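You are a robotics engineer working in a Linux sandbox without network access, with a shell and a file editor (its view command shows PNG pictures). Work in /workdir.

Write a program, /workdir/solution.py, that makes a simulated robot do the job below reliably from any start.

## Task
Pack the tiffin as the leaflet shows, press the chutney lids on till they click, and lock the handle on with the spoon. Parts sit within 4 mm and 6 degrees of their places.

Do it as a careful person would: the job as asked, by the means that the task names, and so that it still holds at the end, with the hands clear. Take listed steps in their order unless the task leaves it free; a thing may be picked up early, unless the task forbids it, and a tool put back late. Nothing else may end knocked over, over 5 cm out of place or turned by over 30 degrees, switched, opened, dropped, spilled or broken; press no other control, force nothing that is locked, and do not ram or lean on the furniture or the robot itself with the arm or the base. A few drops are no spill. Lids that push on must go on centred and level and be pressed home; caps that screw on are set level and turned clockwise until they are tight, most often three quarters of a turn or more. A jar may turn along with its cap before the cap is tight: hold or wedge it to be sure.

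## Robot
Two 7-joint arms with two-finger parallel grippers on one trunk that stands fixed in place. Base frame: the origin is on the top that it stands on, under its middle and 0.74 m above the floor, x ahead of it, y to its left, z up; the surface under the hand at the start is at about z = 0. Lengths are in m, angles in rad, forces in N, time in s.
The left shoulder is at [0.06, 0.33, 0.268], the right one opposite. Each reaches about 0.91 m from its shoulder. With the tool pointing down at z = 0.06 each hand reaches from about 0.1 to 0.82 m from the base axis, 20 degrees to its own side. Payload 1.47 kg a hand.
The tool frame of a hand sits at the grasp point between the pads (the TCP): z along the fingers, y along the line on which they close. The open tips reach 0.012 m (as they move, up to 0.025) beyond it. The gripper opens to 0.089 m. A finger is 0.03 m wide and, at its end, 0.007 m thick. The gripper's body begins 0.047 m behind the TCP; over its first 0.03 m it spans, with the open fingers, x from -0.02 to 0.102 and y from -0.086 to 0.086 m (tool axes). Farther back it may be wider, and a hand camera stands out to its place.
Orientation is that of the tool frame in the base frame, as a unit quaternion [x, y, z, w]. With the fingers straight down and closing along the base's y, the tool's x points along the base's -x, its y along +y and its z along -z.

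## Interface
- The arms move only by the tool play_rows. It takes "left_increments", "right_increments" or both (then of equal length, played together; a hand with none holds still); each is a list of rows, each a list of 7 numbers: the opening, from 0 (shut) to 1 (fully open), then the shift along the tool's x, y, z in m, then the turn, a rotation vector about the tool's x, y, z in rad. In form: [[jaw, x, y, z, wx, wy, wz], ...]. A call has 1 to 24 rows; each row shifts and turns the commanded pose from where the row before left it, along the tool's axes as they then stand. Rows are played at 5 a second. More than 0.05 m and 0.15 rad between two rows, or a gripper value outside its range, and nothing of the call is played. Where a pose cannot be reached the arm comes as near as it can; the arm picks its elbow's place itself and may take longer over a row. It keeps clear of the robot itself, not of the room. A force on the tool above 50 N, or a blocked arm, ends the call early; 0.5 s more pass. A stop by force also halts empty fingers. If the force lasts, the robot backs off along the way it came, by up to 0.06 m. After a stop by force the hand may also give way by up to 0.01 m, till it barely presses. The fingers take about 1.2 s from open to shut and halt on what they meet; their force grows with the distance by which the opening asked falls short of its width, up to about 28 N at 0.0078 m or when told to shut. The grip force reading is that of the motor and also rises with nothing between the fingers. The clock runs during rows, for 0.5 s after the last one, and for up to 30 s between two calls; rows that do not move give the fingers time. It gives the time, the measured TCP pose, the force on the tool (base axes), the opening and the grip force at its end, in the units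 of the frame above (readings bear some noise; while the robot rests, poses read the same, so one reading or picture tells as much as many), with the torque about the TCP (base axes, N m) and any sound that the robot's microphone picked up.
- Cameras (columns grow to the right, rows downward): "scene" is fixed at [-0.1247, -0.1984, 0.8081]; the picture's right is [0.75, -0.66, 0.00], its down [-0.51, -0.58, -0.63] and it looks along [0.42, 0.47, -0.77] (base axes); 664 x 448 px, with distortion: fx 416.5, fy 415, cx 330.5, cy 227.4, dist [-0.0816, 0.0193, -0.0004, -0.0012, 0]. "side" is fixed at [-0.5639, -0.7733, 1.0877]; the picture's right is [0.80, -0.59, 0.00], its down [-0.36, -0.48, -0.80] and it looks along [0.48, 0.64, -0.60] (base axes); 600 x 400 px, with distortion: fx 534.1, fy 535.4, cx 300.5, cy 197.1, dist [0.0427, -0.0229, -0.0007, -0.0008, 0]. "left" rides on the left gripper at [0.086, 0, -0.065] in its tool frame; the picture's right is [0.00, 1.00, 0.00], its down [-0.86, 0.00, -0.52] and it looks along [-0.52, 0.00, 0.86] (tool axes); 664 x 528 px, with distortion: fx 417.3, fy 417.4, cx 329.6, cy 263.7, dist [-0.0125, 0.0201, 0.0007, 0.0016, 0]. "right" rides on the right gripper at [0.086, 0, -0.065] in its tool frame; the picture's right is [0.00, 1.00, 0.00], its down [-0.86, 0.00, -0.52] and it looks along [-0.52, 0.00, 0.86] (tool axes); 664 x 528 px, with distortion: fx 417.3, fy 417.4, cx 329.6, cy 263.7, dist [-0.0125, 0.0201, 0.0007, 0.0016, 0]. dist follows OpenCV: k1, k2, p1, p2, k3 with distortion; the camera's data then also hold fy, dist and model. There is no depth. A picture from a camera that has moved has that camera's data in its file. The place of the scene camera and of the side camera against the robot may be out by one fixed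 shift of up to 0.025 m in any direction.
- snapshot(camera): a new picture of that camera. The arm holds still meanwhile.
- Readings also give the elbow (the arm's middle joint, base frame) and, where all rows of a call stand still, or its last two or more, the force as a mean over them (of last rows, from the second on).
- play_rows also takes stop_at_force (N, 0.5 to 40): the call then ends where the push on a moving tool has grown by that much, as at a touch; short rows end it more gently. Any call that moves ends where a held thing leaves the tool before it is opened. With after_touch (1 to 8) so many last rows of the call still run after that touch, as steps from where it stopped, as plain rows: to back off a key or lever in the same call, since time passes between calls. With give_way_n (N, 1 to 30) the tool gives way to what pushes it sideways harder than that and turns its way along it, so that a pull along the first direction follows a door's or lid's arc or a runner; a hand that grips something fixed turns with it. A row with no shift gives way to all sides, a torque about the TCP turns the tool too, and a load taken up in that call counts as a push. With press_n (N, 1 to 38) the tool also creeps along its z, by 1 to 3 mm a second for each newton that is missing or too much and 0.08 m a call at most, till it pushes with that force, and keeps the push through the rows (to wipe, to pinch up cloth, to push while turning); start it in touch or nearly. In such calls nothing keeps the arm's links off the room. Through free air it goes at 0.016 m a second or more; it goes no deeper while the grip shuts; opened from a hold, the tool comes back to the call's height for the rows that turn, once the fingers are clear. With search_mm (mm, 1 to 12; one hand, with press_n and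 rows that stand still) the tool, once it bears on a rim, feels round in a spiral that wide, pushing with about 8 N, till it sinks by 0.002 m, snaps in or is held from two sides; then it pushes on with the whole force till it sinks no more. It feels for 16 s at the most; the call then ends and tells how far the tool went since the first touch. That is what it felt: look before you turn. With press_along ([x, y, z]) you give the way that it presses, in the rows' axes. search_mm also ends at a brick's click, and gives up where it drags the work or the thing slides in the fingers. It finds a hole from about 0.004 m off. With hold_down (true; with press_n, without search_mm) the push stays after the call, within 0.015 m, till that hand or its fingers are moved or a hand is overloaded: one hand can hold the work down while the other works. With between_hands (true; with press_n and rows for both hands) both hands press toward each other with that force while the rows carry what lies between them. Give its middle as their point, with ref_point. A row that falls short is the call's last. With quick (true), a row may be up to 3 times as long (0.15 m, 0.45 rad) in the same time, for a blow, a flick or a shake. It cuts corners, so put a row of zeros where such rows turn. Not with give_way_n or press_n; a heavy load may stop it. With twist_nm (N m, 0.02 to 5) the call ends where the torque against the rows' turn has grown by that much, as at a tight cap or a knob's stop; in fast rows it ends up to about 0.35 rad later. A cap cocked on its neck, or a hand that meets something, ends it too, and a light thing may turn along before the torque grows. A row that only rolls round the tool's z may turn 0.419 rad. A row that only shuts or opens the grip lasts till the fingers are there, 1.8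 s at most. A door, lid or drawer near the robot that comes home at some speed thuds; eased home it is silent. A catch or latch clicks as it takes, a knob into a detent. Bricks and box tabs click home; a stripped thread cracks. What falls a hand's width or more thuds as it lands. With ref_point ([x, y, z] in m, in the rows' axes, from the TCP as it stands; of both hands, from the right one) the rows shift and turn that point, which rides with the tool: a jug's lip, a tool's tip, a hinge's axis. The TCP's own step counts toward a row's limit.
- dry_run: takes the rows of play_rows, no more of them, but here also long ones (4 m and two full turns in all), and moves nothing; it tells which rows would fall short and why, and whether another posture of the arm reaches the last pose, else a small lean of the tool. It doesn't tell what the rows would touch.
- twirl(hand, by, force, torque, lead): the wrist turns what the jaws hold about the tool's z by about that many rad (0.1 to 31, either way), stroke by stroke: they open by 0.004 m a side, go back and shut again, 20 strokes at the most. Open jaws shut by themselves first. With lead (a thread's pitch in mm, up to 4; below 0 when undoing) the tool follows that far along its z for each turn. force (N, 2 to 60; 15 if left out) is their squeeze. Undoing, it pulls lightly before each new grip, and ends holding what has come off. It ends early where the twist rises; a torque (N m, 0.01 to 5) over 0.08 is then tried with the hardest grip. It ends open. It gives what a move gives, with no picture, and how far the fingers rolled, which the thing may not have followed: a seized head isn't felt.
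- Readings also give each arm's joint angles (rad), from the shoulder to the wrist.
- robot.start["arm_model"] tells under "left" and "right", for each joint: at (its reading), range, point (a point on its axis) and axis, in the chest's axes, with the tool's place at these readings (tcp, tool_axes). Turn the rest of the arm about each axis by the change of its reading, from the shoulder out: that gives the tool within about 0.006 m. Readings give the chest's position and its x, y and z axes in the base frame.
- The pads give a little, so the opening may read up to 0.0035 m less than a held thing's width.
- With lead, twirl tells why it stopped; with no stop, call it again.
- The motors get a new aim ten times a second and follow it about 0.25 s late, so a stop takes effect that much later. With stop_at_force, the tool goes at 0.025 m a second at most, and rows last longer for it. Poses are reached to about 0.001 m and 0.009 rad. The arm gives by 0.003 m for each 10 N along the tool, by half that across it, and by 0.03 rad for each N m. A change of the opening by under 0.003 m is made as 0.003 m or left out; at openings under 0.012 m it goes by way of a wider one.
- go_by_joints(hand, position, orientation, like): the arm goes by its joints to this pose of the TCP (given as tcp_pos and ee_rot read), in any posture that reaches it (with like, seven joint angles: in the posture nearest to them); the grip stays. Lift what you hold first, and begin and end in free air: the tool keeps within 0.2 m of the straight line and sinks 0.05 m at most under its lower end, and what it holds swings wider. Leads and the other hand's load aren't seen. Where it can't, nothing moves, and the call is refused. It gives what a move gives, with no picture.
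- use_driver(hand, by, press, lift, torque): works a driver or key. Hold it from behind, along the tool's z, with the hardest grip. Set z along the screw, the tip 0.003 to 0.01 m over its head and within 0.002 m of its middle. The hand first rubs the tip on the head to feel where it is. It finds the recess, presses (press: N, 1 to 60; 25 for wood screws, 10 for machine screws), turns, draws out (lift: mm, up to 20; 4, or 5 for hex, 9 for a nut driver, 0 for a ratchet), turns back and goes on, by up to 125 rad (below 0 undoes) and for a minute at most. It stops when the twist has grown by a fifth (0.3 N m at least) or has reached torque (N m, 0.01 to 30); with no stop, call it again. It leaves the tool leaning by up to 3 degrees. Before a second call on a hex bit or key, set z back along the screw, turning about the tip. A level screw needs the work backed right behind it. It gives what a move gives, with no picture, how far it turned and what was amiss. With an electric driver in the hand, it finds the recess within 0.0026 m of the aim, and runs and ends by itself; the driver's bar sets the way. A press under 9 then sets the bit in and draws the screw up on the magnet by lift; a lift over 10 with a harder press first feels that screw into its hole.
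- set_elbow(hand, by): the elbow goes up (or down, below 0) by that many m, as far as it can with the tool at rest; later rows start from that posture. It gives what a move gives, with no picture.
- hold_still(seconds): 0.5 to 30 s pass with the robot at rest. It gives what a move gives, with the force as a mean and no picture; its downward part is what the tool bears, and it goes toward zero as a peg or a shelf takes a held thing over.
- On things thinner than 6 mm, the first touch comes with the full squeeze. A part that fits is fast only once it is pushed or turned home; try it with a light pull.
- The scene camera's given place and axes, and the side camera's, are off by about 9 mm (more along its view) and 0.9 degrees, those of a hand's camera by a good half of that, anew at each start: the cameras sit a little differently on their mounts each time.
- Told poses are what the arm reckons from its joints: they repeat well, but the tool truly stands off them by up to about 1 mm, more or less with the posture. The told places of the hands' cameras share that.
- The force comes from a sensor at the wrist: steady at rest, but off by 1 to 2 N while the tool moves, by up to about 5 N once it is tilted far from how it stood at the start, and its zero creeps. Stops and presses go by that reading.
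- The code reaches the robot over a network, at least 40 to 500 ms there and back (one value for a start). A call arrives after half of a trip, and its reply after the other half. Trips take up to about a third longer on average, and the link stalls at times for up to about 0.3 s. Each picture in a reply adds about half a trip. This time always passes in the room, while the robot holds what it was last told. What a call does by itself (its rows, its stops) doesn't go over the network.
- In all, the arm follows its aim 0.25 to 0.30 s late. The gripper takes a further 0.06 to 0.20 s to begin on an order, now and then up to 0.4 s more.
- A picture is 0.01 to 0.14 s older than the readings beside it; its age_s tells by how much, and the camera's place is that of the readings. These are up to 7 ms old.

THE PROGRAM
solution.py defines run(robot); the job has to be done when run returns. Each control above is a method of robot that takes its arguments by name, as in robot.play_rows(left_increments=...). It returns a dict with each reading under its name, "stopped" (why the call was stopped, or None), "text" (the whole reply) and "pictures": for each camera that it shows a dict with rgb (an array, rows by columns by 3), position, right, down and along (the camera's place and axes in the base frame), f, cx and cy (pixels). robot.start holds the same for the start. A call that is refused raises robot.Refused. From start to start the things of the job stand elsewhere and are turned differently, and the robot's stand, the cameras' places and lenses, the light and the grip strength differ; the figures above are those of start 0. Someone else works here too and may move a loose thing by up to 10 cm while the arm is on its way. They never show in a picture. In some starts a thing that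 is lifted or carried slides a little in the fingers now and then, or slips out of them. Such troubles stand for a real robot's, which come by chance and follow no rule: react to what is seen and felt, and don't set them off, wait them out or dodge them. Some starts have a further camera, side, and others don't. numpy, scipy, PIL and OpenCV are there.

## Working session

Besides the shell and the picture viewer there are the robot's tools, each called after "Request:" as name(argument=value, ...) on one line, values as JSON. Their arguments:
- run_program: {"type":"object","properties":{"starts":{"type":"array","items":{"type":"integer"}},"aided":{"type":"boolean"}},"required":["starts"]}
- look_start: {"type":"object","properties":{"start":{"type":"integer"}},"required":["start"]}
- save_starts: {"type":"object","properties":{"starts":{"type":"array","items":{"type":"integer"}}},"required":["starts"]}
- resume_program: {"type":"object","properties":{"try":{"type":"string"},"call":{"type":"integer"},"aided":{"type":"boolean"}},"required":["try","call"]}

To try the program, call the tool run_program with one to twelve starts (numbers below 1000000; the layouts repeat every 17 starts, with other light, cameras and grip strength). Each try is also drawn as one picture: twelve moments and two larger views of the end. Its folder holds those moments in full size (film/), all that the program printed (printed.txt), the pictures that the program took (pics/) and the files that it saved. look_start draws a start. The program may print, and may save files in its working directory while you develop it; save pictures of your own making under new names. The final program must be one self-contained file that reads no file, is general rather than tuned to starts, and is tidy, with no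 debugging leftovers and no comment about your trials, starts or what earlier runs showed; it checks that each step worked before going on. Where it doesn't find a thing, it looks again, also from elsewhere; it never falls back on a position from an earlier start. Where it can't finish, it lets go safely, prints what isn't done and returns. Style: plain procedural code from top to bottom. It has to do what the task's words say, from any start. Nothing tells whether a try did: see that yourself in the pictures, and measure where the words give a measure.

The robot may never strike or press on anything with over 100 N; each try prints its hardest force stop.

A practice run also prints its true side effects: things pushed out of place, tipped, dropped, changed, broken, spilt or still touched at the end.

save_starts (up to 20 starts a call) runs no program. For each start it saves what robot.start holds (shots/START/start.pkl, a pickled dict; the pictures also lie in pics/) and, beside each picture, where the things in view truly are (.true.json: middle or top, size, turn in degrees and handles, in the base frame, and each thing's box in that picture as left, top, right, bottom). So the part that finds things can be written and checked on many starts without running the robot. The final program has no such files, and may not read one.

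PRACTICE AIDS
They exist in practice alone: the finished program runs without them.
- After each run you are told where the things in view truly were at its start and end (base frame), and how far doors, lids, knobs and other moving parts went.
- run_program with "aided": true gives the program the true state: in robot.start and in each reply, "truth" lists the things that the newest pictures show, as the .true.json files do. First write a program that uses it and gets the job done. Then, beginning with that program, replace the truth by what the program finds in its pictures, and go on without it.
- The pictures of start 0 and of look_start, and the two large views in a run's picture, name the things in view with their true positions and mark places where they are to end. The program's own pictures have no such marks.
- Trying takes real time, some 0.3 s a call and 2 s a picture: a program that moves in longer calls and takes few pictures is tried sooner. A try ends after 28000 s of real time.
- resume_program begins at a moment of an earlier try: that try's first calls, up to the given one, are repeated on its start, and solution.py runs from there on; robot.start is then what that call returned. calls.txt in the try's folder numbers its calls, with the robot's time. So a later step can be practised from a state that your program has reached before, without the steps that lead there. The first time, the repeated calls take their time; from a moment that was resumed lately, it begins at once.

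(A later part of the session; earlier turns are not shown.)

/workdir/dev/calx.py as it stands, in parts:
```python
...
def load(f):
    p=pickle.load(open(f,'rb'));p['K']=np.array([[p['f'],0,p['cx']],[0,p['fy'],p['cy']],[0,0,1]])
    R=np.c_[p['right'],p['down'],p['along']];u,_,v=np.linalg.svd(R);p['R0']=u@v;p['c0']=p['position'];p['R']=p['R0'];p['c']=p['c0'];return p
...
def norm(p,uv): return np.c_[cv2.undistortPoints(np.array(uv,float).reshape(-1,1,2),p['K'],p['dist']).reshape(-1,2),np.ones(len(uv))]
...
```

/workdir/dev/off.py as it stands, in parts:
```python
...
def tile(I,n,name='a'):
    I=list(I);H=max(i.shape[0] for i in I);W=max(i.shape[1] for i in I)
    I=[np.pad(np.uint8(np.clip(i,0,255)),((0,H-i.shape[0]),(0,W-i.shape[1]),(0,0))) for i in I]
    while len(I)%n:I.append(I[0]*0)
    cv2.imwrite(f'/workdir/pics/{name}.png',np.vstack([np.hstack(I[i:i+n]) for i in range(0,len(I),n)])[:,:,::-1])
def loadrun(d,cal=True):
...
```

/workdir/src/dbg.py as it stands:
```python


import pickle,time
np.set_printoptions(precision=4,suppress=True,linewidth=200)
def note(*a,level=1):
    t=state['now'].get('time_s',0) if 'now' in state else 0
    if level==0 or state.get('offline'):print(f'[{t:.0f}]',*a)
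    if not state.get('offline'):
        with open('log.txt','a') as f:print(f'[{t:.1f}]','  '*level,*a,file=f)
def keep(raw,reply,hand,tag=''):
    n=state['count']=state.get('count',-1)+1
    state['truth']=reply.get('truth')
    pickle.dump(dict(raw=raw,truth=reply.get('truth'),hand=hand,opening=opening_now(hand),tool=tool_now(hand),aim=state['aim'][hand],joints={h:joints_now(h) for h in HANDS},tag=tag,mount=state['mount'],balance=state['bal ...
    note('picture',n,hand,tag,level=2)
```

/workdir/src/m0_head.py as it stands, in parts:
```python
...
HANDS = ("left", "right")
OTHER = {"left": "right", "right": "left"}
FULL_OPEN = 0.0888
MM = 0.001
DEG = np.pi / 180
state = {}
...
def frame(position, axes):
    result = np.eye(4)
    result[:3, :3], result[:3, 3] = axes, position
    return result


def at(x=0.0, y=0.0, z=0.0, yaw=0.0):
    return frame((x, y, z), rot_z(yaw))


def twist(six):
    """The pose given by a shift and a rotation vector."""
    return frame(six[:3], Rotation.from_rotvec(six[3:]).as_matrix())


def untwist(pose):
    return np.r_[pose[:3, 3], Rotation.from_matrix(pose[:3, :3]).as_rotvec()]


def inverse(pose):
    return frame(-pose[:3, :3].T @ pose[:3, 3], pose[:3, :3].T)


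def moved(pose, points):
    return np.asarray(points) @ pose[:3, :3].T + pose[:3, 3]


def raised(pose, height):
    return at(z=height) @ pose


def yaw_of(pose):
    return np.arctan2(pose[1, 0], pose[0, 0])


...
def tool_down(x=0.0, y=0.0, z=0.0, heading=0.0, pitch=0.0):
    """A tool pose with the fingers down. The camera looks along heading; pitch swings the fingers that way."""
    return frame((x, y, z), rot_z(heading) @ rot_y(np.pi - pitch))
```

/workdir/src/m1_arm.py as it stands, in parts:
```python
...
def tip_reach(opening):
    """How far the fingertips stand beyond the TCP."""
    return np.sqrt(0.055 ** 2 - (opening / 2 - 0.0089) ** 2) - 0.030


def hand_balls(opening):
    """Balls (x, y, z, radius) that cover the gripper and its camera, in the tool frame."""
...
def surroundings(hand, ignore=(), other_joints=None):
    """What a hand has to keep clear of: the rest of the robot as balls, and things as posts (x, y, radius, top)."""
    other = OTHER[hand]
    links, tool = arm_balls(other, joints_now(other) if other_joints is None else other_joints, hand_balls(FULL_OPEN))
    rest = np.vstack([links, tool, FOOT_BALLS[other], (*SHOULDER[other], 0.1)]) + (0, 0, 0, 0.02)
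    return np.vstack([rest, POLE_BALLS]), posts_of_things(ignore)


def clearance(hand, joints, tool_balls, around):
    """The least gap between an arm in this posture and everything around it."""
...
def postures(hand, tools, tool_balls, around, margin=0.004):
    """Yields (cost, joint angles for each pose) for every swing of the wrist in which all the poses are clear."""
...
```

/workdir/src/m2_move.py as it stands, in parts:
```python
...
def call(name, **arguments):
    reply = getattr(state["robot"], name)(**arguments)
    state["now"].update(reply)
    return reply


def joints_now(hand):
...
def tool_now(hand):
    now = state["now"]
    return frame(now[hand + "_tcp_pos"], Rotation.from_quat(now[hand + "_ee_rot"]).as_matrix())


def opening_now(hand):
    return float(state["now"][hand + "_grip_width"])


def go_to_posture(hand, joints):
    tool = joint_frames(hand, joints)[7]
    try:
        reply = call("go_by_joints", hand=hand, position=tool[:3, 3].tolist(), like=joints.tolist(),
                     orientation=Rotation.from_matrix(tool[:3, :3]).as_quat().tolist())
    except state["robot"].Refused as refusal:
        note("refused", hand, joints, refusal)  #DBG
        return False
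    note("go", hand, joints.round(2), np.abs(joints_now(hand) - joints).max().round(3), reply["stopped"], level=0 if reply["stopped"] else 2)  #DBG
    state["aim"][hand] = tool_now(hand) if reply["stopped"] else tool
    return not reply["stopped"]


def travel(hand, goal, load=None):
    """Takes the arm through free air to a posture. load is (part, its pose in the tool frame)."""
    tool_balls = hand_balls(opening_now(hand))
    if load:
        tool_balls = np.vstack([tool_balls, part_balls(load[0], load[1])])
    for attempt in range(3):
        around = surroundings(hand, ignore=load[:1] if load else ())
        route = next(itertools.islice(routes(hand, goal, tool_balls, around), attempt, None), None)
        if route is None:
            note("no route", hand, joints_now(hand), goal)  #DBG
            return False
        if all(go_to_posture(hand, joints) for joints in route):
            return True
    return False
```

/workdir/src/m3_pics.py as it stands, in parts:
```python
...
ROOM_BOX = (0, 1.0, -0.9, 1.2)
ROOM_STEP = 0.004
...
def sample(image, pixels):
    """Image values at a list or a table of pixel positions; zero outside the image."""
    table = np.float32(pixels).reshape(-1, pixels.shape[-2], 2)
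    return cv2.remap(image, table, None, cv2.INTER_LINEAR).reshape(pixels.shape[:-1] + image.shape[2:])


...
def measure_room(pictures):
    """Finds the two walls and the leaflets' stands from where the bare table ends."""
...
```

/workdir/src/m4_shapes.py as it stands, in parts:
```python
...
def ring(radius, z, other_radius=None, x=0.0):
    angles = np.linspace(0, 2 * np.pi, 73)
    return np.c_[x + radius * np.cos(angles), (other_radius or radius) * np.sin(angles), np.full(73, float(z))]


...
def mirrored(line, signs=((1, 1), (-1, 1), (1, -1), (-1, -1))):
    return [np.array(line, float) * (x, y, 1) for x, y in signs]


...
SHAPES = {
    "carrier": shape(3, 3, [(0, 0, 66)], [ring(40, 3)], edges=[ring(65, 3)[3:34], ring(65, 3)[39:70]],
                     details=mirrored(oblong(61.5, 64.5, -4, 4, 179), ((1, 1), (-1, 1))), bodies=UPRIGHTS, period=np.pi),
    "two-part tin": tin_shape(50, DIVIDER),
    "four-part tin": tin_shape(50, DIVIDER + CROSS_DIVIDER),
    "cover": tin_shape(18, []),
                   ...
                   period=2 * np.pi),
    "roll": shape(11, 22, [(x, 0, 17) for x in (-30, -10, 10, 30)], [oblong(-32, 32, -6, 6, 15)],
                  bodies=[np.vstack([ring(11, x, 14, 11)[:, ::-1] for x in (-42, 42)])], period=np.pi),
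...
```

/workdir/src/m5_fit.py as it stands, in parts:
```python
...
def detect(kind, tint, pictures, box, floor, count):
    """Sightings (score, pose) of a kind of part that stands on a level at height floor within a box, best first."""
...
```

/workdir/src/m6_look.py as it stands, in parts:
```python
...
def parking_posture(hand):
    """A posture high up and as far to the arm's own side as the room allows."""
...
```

View /workdir/pics/leaf.png

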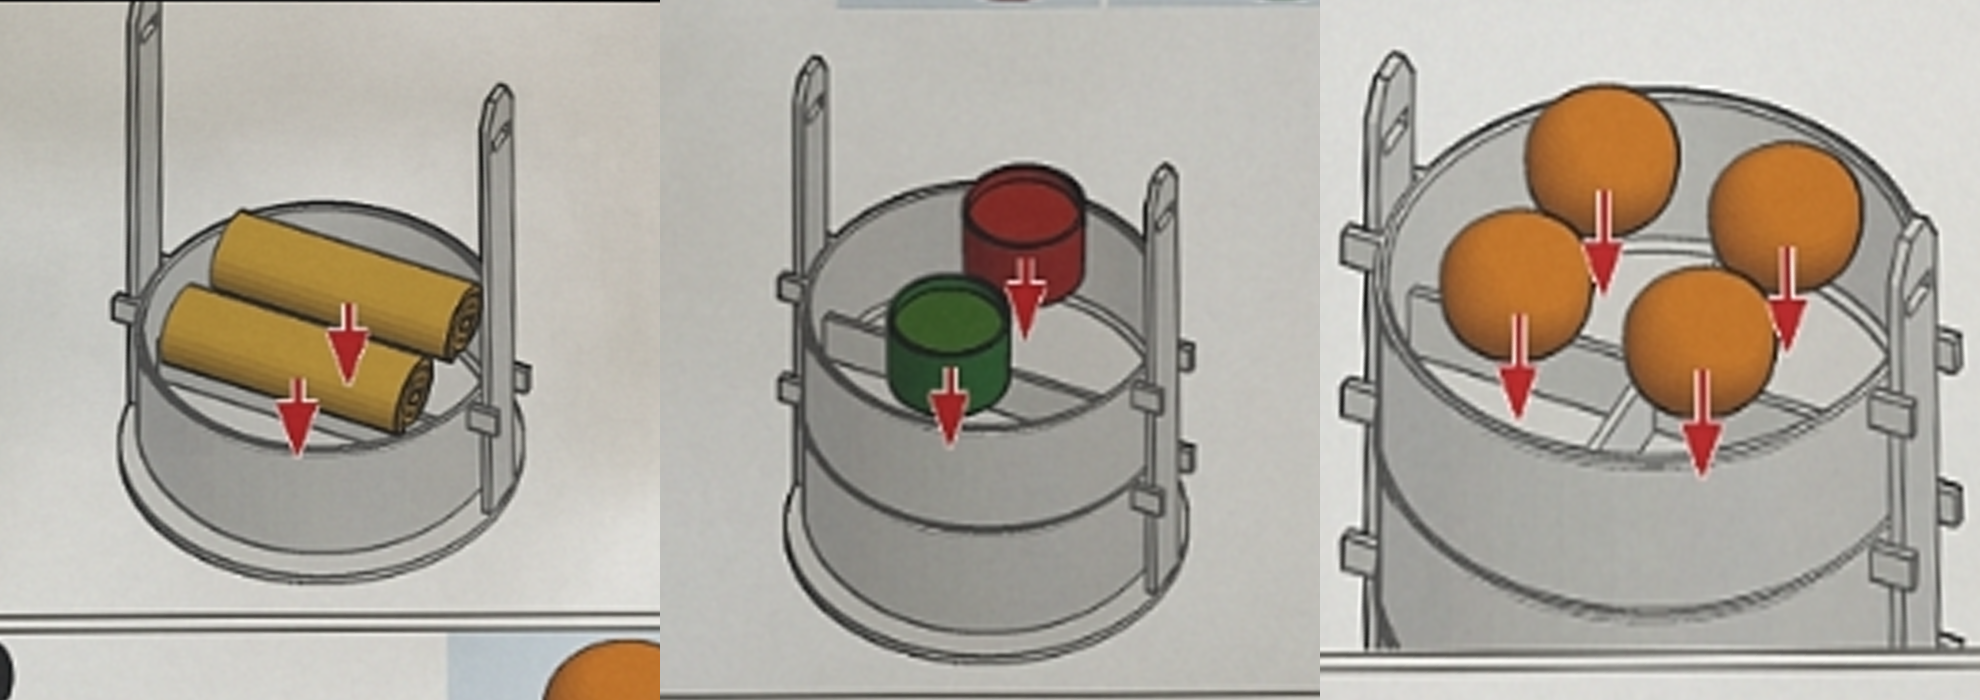

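```bash
cd /workdir && cat runs/008_start12/calls.txt | cut -c1-200 | sed -n 1,12p; python3 - <<'E'
import pickle
d=pickle.load(open('/workdir/runs/008_start12/lid2.pkl','rb'))
for k,v in d['state'].items():
    if k not in('arm_model',):print(k,':',str(v)[:1500 if k=='text' else 100])
E
```

```text
1 6.0 s go_by_joints
2 8.8 s hold_still
3 39.5 s hold_still
4 42.2 s hold_still
5 43.7 s go_by_joints
6 49.3 s go_by_joints
7 51.0 s play_rows
8 52.3 s hold_still
9 54.0 s play_rows
10 56.6 s play_rows
11 59.4 s hold_still
12 60.7 s play_rows
stopped : None
text : time_s: 262.8
left_tcp_pos: [0.3996, 0.4, 0.3502]
left_ee_rot: [0.5, 0.866, 0.0, 0.001]
left_ft_force: [0.3, 0.0, 0.0]
left_mean force: [0.29, -0.03, -0.03]
left_torque: [0.01, 0.04, -0.01]
left_grip_width: 0.0888
left_grasp_force: 0.0
left_joint angles: [-0.227, -0.443, 0.017, 2.117, 0.009, 1.466, 1.883]
left_elbow: [-0.0159, 0.3109, 0.555]
right_tcp_pos: [0.455, -0.023, 0.0622]
right_ee_rot: [0.0, 1.0, 0.001, 0.001]
right_ft_force: [-0.1, 0.4, -0.5]
right_mean force: [-0.06, 0.4, -0.58]
right_torque: [-0.07, -0.02, 0.0]
right_grip_width: 0.0448
right_grasp_force: 27.1
right_joint angles: [0.628, 0.344, 0.031, 2.117, -0.017, 0.679, -2.47]
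right_elbow: [0.1789, -0.2421, 0.5259]
chest position: [-0.0002, 0.0001, 0.2679]
chest axes: [[1.0, 0.0, 0.0], [0.0, 1.0, 0.0], [0.0, 0.0, 1.0]]
head pan, tilt: [0.38, 1.004]
time_s : 262.8
left_tcp_pos : [0.3996, 0.4, 0.3502]
left_ee_rot : [0.5, 0.866, 0.0, 0.001]
left_ft_force : [0.3, 0.0, 0.0]
left_torque : [0.01, 0.04, -0.01]
left_grip_width : 0.0888
left_grasp_force : 0.0
left_joint angles : [-0.227, -0.443, 0.017, 2.117, 0.009, 1.466, 1.883]
left_elbow : [-0.0159, 0.3109, 0.555]
right_tcp_pos : [0.455, -0.023, 0.0622]
right_ee_rot : [0.0, 1.0, 0.001, 0.001]
right_ft_force : [-0.1, 0.4, -0.5]
right_torque : [-0.07, -0.02, 0.0]
right_grip_width : 0.0448
right_grasp_force : 27.1
right_joint angles : [0.628, 0.344, 0.031, 2.117, -0.017, 0.679, -2.47]
right_elbow : [0.1789, -0.2421, 0.5259]
chest position : [-0.0002, 0.0001, 0.2679]
chest axes : [[1.0, 0.0, 0.0], [0.0, 1.0, 0.0], [0.0, 0.0, 1.0]]
head pan, tilt : [0.38, 1.004]
left_mean force : [0.29, -0.03, -0.03]
right_mean force : [-0.06, 0.4, -0.58]
right joints allow a turn about the tool's z of : [6.283, -0.698]
```

```bash
cd /workdir && python3 - <<'E'
import re
p='src/m2_move.py';s=open(p).read()
s=s.replace('''    state["now"].update(reply)
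    return reply
''','''    state["now"].update(reply)
    odd_lines(name, reply)  #DBG
    return reply
''')
s=s.replace('''def go_to_posture(hand, joints):''','''def force_now(hand):
    return np.array(state["now"][hand + "_ft_force"], float)


def set_jaw(hand, opening):
    state["jaw"][hand] = opening / FULL_OPEN
    call("play_rows", **{hand + "_increments": [[state["jaw"][hand], 0, 0, 0, 0, 0, 0]] * 3})


def glide(hand, goal, step=5 * MM, stop=8.0):
    """Moves the tool straight to a pose in rows of about that step; False if a push of stop newtons ends it early."""
    start = state["aim"][hand]
    whole = untwist(inverse(start) @ goal)
    count = int(max(np.linalg.norm(whole[:3]) / step, np.linalg.norm(whole[3:]) / 0.04 + 1))
    poses = [start @ twist(whole * share) for share in np.linspace(0, 1, count + 1)]
    rows = [[state["jaw"][hand], *untwist(inverse(a) @ b).tolist()] for a, b in zip(poses, poses[1:])]
    for first in range(0, count, 24):
        if call("play_rows", stop_at_force=stop, **{hand + "_increments": rows[first:first + 24]})["stopped"]:
            state["aim"][hand] = tool_now(hand)
            note("glide stop", ((tool_now(hand) - goal)[:3, 3] * 1000).round(1), force_now(hand), state["now"]["stopped"])  #DBG
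            return False
    state["aim"][hand] = goal
    note("glide", (goal[:3, 3] * 1000).round(1), (untwist(inverse(goal) @ tool_now(hand)) * 1000).round(1), force_now(hand), opening_now(hand), level=2)  #DBG
    return True


def go_to_posture(hand, joints):''')
s=s.replace('''            return True
    return False''','''            return True
        if load and state["now"]["stopped"]:
            break
    return False''')
open(p,'w').write(s)
p='src/m4_shapes.py';s=open(p).read()
s=s.replace("[(x, 0, 17) for x in (-30, -10, 10, 30)]","[(x, 0, 14) for x in range(-30, 31, 10)]")
open(p,'w').write(s)
E
cat > src/m7_parts.py <<'E'


# ---------------------------------------------------------------- the parts and their places

# In the leaflet's order: name, kind, tint, the part that it goes onto, and its place on that in mm.
LEAFLET = (
    ("carrier", "carrier", "steel", "carrier", (0, 0, 0)),
    ("lower tin", "two-part tin", "steel", "carrier", (0, 0, 3)),
    ("first roll", "roll", "yellow", "lower tin", (0, 19, 6.5)),
    ("second roll", "roll", "yellow", "lower tin", (0, -19, 6.5)),
    ("middle tin", "two-part tin", "steel", "carrier", (0, 0, 47.5)),
    ("red pot", "pot", "red", "middle tin", (0, 28.5, 6.5)),
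    ("green pot", "pot", "green", "middle tin", (0, -28.5, 6.5)),
    ("red lid", "lid", "red", "red pot", (0, 0, 21)),
    ("green lid", "lid", "green", "green pot", (0, 0, 21)),
    ("upper tin", "four-part tin", "steel", "carrier", (0, 0, 92)),
    ("first laddu", "laddu", "orange", "upper tin", (22, 22, 6.5)),
    ("second laddu", "laddu", "orange", "upper tin", (-22, -22, 6.5)),
    ("third laddu", "laddu", "orange", "upper tin", (-22, 22, 6.5)),
    ("fourth laddu", "laddu", "orange", "upper tin", (22, -22, 6.5)),
    ("cover", "cover", "steel", "carrier", (0, 0, 136.5)),
    ("handle", "handle", "steel", "carrier", (0, 0, 154.5)),
    ("spoon", "spoon", "steel", "carrier", (15.7, 0, 157.6)),
)
RESTS_AT = {"roll": 4 * MM, "laddu": 4 * MM, "spoon": 16 * MM}
VESSELS = ("two-part tin", "four-part tin", "cover")
UPRIGHT_TOP = 179 * MM


def discs_of(kind, pose):
    plan = SHAPES[kind]["plan"]
    return np.c_[moved(pose, plan * (1, 1, 0))[:, :2], plan[:, 2]]


def known_parts(ignore=()):
    return [part for name, part in state["parts"].items() if name not in ignore and part["pose"] is not None]


def posts_of_things(ignore):
    """Upright cylinders (x, y, radius, top) that cover the parts."""
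    posts = [np.zeros((0, 4))]
    for part in known_parts(ignore):
        discs = discs_of(part["kind"], part["pose"])
        posts.append(np.c_[discs, np.full(len(discs), part["pose"][2, 3] + part["form"]["top"])])
        if part["kind"] == "carrier":
            feet = moved(part["pose"], np.vstack(mirrored([(0.063, 0.005, 0)])))
            posts.append([(x, y, 0.005, UPRIGHT_TOP) for x, y, _ in feet])
    return np.vstack(posts)


def part_balls(name, pose):
    """Small balls that cover the underside of a part."""
    points = np.vstack([ring(max(radius * share - 4 * MM, MM), 4 * MM)[::3 if radius > 0.03 else 12] + (x, y, 0)
                        for x, y, radius in state["parts"][name]["form"]["plan"]
                        for share in ((0.35, 0.7, 1) if radius > 0.03 else (1,))])
    return np.c_[moved(pose, points), np.full(len(points), 5 * MM)]


def gap_to_part(part, points):
    """How near some points come to a part. Room above it counts threefold."""
    x, y, z = moved(inverse(part["pose"]), points).T
    kind, plan, radius = part["kind"], part["form"]["plan"], np.hypot(x, y)
    above = 3 * (z - part["form"]["top"])
    if kind in VESSELS:
        gaps = [(abs(radius - 58.5 * MM) - 1.5 * MM, above), (abs(abs(x) - 64 * MM) - 4 * MM, abs(y) - 12 * MM, above)]
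        dividers = {"two-part tin": [y], "four-part tin": [x, y], "cover": []}[kind]
        gaps += [(abs(across) - MM, radius - 57 * MM, 3 * (z - 24.5 * MM)) for across in dividers]
    else:
        gaps = [((np.hypot(x - plan[:, :1], y - plan[:, 1:2]) - plan[:, 2:]).min(axis=0), above)]
    if kind == "carrier":
        gaps.append((abs(abs(x) - 63 * MM) - 1.5 * MM, abs(y) - 9 * MM, z - UPRIGHT_TOP))
    return min(np.max(sides, axis=0).min() for sides in gaps)


def overlaps(kind, pose, others):
    """Whether a part in this pose would share its room with one of the others."""
    mine, low = discs_of(kind, pose), pose[2, 3]
    for other in others:
        discs = discs_of(other["kind"], other["pose"])
        reach = mine[:, None, 2] + discs[:, 2] - np.linalg.norm(mine[:, None, :2] - discs[:, :2], axis=2)
        if reach.max() > 12 * MM and abs(low - other["pose"][2, 3]) < 0.03:
            return True
    return False


def find_parts(pictures):
    """Gives each part the best sighting that is left for it, the plainest first."""
    parts, room = state["parts"].values(), state["room"]
    looks = [(part["kind"], part["tint"]) for part in parts]
    box = (0.03, room["front"], room["left"] - 1.1, room["left"])
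    sightings = [(score, pose, look) for look in dict.fromkeys(looks)
                 for score, pose in detect(*look, pictures, box, RESTS_AT.get(look[0], 0), looks.count(look) + 3)]
    for part in parts:
        part["pose"] = None
    for score, pose, look in sorted(sightings, key=lambda sighting: -sighting[0]):
        wanting = [part for part in parts if part["pose"] is None and (part["kind"], part["tint"]) == look]
        if wanting and score > 0.42 and not overlaps(look[0], pose, known_parts()):
            wanting[0]["pose"] = pose
            note("found", wanting[0]["name"], round(score, 2), pose[:3, 3], round(yaw_of(pose) / DEG, 1), level=2)  #DBG
    return len(known_parts()) == len(parts)


def seat_of(part):
    return state["parts"][part["host"]]["pose"] @ part["place"]


def top_vessel():
    """The tin or cover that was last put into the carrier, or else the carrier."""
    return [part for part in state["parts"].values() if part["packed"] and part["kind"] in VESSELS + ("carrier",)][-1]


def relocate(part, pose):
    """Notes a part's new pose; what is packed onto it goes along."""
    change, part["pose"] = pose @ inverse(part["pose"]), pose
    for other in state["parts"].values():
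        if other["packed"] and other["host"] == part["name"] and other is not part:
            relocate(other, change @ other["pose"])
E
cat > src/m8_plan.py <<'E'


# ---------------------------------------------------------------- choosing grips

def grip(tools, wide, tight, width, loose, drop=0.0):
    """How a kind of part is handled (lengths in mm).

    tools: tool poses in the part's frame; wide, tight, loose: the openings with which it is approached, held
    and let go; width: what the jaws read on it; drop: how far over its seat the dividers make the fingers let go.
    """
    return {"tools": tools, "wide": wide * MM, "tight": tight * MM, "width": width * MM, "loose": loose * MM,
            "drop": drop * MM}


def rim_grips(height):
    return [at(yaw=turn * DEG) @ tool_down(0, 57.5 * MM, height * MM, heading)
            for turn in (0, 15, -15, 30, -30) for heading in (0, np.pi)]


def middle_grips(height, shifts):
    return [tool_down(shift * MM, 0, height * MM) for shift in shifts]


GRIPS = {
    "two-part tin": grip(rim_grips(53), 25, 0, 4.4, 16),
    "four-part tin": grip(rim_grips(53), 25, 0, 4.4, 16),
    "cover": grip(rim_grips(35.5), 22, 0, 4.4, 14),
    "handle": grip([tool_down(0, 0, 56 * MM, np.pi / 2)], 36, 0, 13.6, 26),
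    "spoon": grip([tool_down(73 * MM, 0, 4.5 * MM, np.pi, pitch * DEG) @ at(z=-16 * MM) for pitch in (18,)],
                  42, 18, 27.6, 36),
    "roll": grip(middle_grips(32, (0, -8, 8)), 42, 24.5, 24.5, 31, drop=12),
    "laddu": grip(middle_grips(37, (-2, 2)), 46, 28, 31.6, 36.5, drop=7),
    "pot": grip(middle_grips(38, (-2, 2)), 54, 34.5, 38.3, 44),
    "lid": grip(middle_grips(26.5, (-3, 3)), 58, 38, 44.8, 50),
}
SPOON_RUN = 0.156


def slab(x_from, x_to, y_from, y_to, z):
    """Points 3 mm apart or less all over a level rectangle that is given in mm."""
    sides = [np.linspace(low, high, int((high - low) / 3) + 2) for low, high in ((x_from, x_to), (y_from, y_to))]
    return np.array(list(itertools.product(*sides, [z]))) * MM


def hand_points(opening):
    """Points all over the underside of the gripper and its camera, in the tool frame."""
    half, tip = opening / 2 / MM, tip_reach(opening) / MM
    finger = np.vstack([slab(-15, 15, half, half + 7, tip)]
                       + [slab(-9, 9, half + inner, half + outer, tip - back) for inner, outer, back in
                          ((7, 13, 10), (13, 20, 38), (20, 33, 49), (33, 50, 62))])
    return np.vstack([finger, finger * (1, -1, 1), slab(-23, 32, -51, 51, -47), slab(72, 106, -12, 12, -65),
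                      slab(32, 72, -5, 5, -80), slab(-55, -23, -16, 16, -80), ring(45, -100) * MM])


def crowding(points, ignore):
    """A cost for how tight it is for a hand whose underside has these points; infinite if it does not fit."""
    near = [part for part in known_parts(ignore) if np.linalg.norm(part["pose"][:2, 3] - points[0, :2]) < 0.25]
    gap = min([gap_to_part(part, points) for part in near] + [0.02])
    if gap < 0.7 * MM:
        return np.inf
    room = state["room"]
    covered = sample(np.float32(~room["bare"]), (points[:, :2] - ROOM_BOX[::2]) / ROOM_STEP)
    unsure = (points[:, 2] < 0.02) * 3 + (points[:, 1] < room["clutter"] + 0.13) * (points[:, 2] < 0.19)
    return 0.004 / gap + (covered * unsure).sum() / 400


def turns_of(part):
    """The turns about its own upright after which a part is the same."""
    return [at(yaw=yaw) for yaw in np.arange(0, 2 * np.pi - 0.01, part["form"]["period"] or 15 * DEG)]


def way_in(part, seat):
    """The poses of a part where it sets out for its seat, and where it is let go."""
    if part["kind"] == "spoon":
        return [seat @ at(SPOON_RUN + 0.004, 0, 0.03), seat @ at(SPOON_RUN), seat]
    return [raised(seat, UPRIGHT_TOP + 0.012 - seat[2, 3]), raised(seat, GRIPS[part["kind"]]["drop"])]


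def best_approach(hand, options, tool_balls, ignore):
    """The cheapest of some options (cost, turn, tool poses) that the arm can do: (cost, turn, first posture)."""
    around = surroundings(hand, ignore, state["parked"][OTHER[hand]])
    best = (np.inf, None, None)
    for cost, turn, tools in sorted(options, key=lambda option: option[0]):
        if cost >= best[0]:
            break
        for effort, chain in postures(hand, tools, tool_balls, (around[0], around[1][:0])):
            refused = any(np.abs(chain[0] - joints).max() < 0.15 for joints in state["refused"])
            if cost + effort < best[0] and not refused and clearance(hand, chain[0], tool_balls, around) > 4 * MM:
                best = (cost + effort, turn, chain[0])
    return best


def plan_pick(hand, part, tool):
    style, ignore, options = GRIPS[part["kind"]], (part["name"],), []
    points = hand_points(style["wide"])
    for turn in turns_of(part):
        low = part["pose"] @ turn @ tool
        cost = crowding(moved(low, points), ignore)
        options.append((cost, turn, [raised(low, 0.06), low]))
        options.append((cost + 0.5, turn, [raised(low, max(0.06, UPRIGHT_TOP + 0.012 - part["pose"][2, 3])), low]))
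    return best_approach(hand, options, hand_balls(style["wide"]), ())


def plan_place(hand, part, tool):
    style, ignore, options = GRIPS[part["kind"]], (part["name"],), []
    points = hand_points(style["loose"])
    for turn in turns_of(part):
        tools = [pose @ tool for pose in way_in(part, seat_of(part) @ turn)]
        options.append((0 if part["kind"] == "spoon" else crowding(moved(tools[-1], points), ignore), turn, tools))
    balls = np.vstack([hand_balls(style["width"]), part_balls(part["name"], inverse(tool))])
    return best_approach(hand, options, balls, ignore)


def make_plan(part):
    """The hand and the grip with which a part is best taken to its seat; its cost is infinite if there is none."""
    best = {"cost": np.inf}
    for (index, tool), hand in itertools.product(enumerate(GRIPS[part["kind"]]["tools"]), HANDS):
        cost = 0.25 * (index // 2) + 0.3 * (hand != state["at work"])
        place = plan_place(hand, part, tool) if cost < best["cost"] else (np.inf,)
        pick = plan_pick(hand, part, tool) if cost + place[0] < best["cost"] else (np.inf,)
        if cost + place[0] + pick[0] < best["cost"]:
            best = {"cost": cost + place[0] + pick[0], "hand": hand, "tool": tool, "pick turn": pick[1],
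                    "over part": pick[2], "seat turn": place[1], "over seat": place[2]}
    return best
E
cat > /tmp/lay.py <<'E'
exec(open('dev/off.py').read())
import json
def layout(s):
    T={}
    for k in (s,s+17,s+34):
        for f in glob.glob(f'shots/{k}/pics/*.true.json'):
            d=json.load(open(f));d=d if isinstance(d,list) else d.get('things',d.get('truth'))
            for o in d:
                if not any(o['name']==q['name'] and np.hypot(o['centre'][0]-q['centre'][0],o['centre'][1]-q['centre'][1])<0.02 for q in T.values()):T[len(T)]=o
    K={'tiffin carrier':('carrier','steel'),'two-part':('two-part tin','steel'),'four-part':('four-part tin','steel'),'shallow':('cover','steel'),'carrying':('handle','steel'),'locking':('spoon','steel'),'cheela roll':('roll','yellow'),'laddu':('laddu','orange'),'mint':('pot','green'),'tomato':('pot','red'),'chutney pot lid':('lid',None)}
    parts={n:dict(name=n,kind=k,tint=t,form=SHAPES[k],host=h,place=at(*np.array(pl)*MM),pose=None,packed=k=='carrier') for n,k,t,h,pl in LEAFLET}
    for o in T.values():
        k=[v for n,v in K.items() if o['name'].startswith(n)][0]
        w=[p for p in parts.values() if p['pose'] is None and p['kind']==k[0] and k[1] in(None,p['tint'])]
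        if w:w[0]['pose']=at(*o['centre'][:2],o['foot_top_z'][0],o['yaw']*DEG)
    return parts
ROOMS={}
for d in glob.glob('runs/01*_start*'):
    if os.path.exists(d+'/log.txt'):
        F=sorted(glob.glob(d+'/p0*.pkl'))
        if len(F)>13: ROOMS[int(d.split('start')[1])%17]=pickle.load(open(F[13],'rb'))['room']
def setup(s):
    state['parts']=layout(s);state['room']=dict(ROOMS[s]);state['room']['clutter']=state['room']['left']
    state['parked']={h:parking_posture(h) for h in HANDS};state['refused']=[];state['at work']='left'
    state['room']['clutter']=min(p['pose'][1,3] for p in known_parts())-0.115
E
cat > /tmp/t3.py <<'E'
exec(open('/tmp/lay.py').read())
print(sorted(ROOMS))
for s in sorted(ROOMS):
    setup(s);P=state['parts'];t=time.time();out=[]
    c=[]
    for k in range(2):
        P['carrier']['pose']=P['carrier']['pose']@at(yaw=np.pi);c.append(make_plan(P['spoon'])['cost'])
    if c[0]<c[1]:P['carrier']['pose']=P['carrier']['pose']@at(yaw=np.pi)
    for n,p in list(P.items())[1:]:
        if p['pose'] is not None:
            pl=make_plan(p);out.append(f"{n.split()[-1][:3]}:{pl.get('hand','-')[0]}{pl['cost']:.1f}");state['at work']=pl.get('hand')
        p['pose']=seat_of(p);p['packed']=True
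    print(s,np.round(c,1),' '.join(out),round(time.time()-t))
E
cp /tmp/lay.py dev/lay.py; python3 /tmp/t3.py
```

```text
[0, 1, 2, 4, 6, 8, 9, 11, 13, 15, 16]Traceback (most recent call last):
  File "/tmp/t3.py", line 7, in <module>
    P['carrier']['pose']=P['carrier']['pose']@at(yaw=np.pi);c.append(make_plan(P['spoon'])['cost'])
                                                                     ~~~~~~~~~^^^^^^^^^^^^
  File "/workdir/src/m8_plan.py", line 120, in make_plan
    pick = plan_pick(hand, part, tool) if cost + place[0] < best["cost"] else (np.inf,)
           ~~~~~~~~~^^^^^^^^^^^^^^^^^^
  File "/workdir/src/m8_plan.py", line 98, in plan_pick
    cost = crowding(moved(low, points), ignore)
  File "/workdir/src/m8_plan.py", line 62, in crowding
    covered = sample(np.float32(~room["bare"]), (points[:, :2] - ROOM_BOX[::2]) / ROOM_STEP)
                                 ~~~~^^^^^^^^
KeyError: 'bare'
```

```bash
cd /workdir && python3 - <<'E'
exec(open('dev/off.py').read())
R={}
for d in sorted(glob.glob('runs/01*_start*')):
    F=sorted(glob.glob(d+'/p0*.pkl'))
    if len(F)<12: print(d,len(F));continue
    try:
        P,T=loadrun(d)
    except Exception as e: print(d,e);continue
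    r=measure_room(P[:12]);r['bare']=measure_room(P)['bare'];R[int(d.split('start')[1])%17]=r
pickle.dump(R,open('dev/rooms.pkl','wb'));print(sorted(R))
tile([np.repeat(np.uint8(r['bare'][75:450,:200].T[::-1,::-1,None])*255,3,2) for k,r in sorted(R.items())],4)
E
python3 - <<'E'
s=open('/workdir/dev/lay.py').read()
a=s.index('ROOMS={}');b=s.index('def setup')
open('/workdir/dev/lay.py','w').write(s[:a]+"ROOMS=pickle.load(open('dev/rooms.pkl','rb'))\n"+s[b:])
E
sed -i 's#/tmp/lay.py#dev/lay.py#' /tmp/t3.py; python3 /tmp/t3.py
```

```text
[0, 1, 2, 3, 4, 6, 8, 9, 11, 13, 14, 15, 16]
[0, 1, 2, 3, 4, 6, 8, 9, 11, 13, 14, 15, 16]
0 [0.5 0.5] tin:l0.7 rol:-inf rol:l4.8 tin:l0.6 pot:-inf pot:l3.6 lid:-inf lid:l1.7 tin:l0.6 lad:l2.7 lad:l2.7 lad:-inf lad:-inf cov:l1.3 han:l0.7 spo:-inf 2
1 [inf inf] tin:l0.7 rol:r3.0 rol:-inf tin:l1.0 pot:l2.3 pot:-inf lid:l2.0 tin:l0.6 lad:l2.9 lad:l3.5 lad:-inf lad:-inf cov:l1.3 han:l0.7 spo:-inf 2
2 [inf inf] tin:l1.2 rol:r2.6 rol:r3.9 tin:l0.9 pot:l2.0 pot:-inf lid:r2.7 tin:l1.0 lad:l2.6 lad:l3.1 lad:-inf lad:-inf cov:l1.3 han:l0.6 spo:-inf 3
3 [inf 1.7] tin:l0.7 rol:l2.2 rol:l3.9 tin:-inf pot:-inf pot:r1.4 lid:r3.1 tin:l0.9 lad:l2.7 lad:r4.3 lad:-inf lad:-inf cov:l1.3 han:l0.7 spo:-inf 3
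4 [inf 1.2] tin:l0.8 rol:l2.6 rol:l4.0 tin:l3.2 pot:r2.4 pot:r1.2 lid:r1.3 tin:l1.2 lad:l3.2 lad:l4.3 lad:-inf lad:-inf cov:l1.5 han:l0.9 spo:-inf 3
6 [inf inf] tin:l0.6 rol:l2.2 rol:l3.9 tin:l1.1 pot:l1.1 pot:l1.5 lid:r2.2 tin:l0.9 lad:l2.9 lad:l3.8 lad:-inf lad:-inf cov:r1.7 han:r0.6 spo:-inf 3
8 [inf inf] tin:r1.1 rol:r2.2 rol:r3.8 tin:l0.9 pot:l1.2 pot:l1.1 lid:r2.3 tin:l1.1 lad:l2.7 lad:l3.5 lad:-inf lad:-inf cov:l1.3 han:l0.6 spo:-inf 3
9 [2.3 inf] tin:r1.3 rol:r2.2 rol:r3.8 tin:l1.7 pot:l1.8 pot:l1.0 lid:r2.4 tin:l0.9 lad:l2.8 lad:l4.2 lad:-inf lad:-inf cov:l1.3 han:l0.6 spo:-inf 3
11 [inf  1.] tin:l1.0 rol:l2.2 rol:l3.8 tin:l0.8 pot:r2.3 pot:-inf lid:-inf tin:l0.9 lad:l2.8 lad:l3.0 lad:-inf lad:-inf cov:l1.3 han:l0.7 spo:-inf 3
13 [inf  1.] tin:l0.8 rol:l2.2 rol:l3.9 tin:l0.6 pot:l1.5 pot:-inf lid:l2.1 tin:l0.6 lad:l2.7 lad:l2.7 lad:-inf lad:-inf cov:l1.3 han:l0.6 spo:-inf 3
14 [inf inf] tin:l1.0 rol:l2.6 rol:r4.4 tin:l1.2 pot:r1.3 pot:r1.1 lid:r1.8 tin:l1.2 lad:l3.2 lad:l4.4 lad:-inf lad:-inf cov:r1.4 han:r0.7 spo:-inf 3
15 [inf inf] tin:l0.7 rol:-inf rol:r4.7 tin:l0.9 pot:-inf pot:r1.8 lid:-inf tin:l1.0 lad:l3.6 lad:l4.3 lad:-inf lad:-inf cov:l1.4 han:l0.7 spo:-inf 2
16 [inf inf] tin:l0.9 rol:l2.4 rol:l4.4 tin:l1.0 pot:-inf pot:r2.1 lid:r1.3 tin:l1.4 lad:l3.0 lad:l5.2 lad:-inf lad:-inf cov:r1.5 han:r0.7 spo:-inf 3
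```

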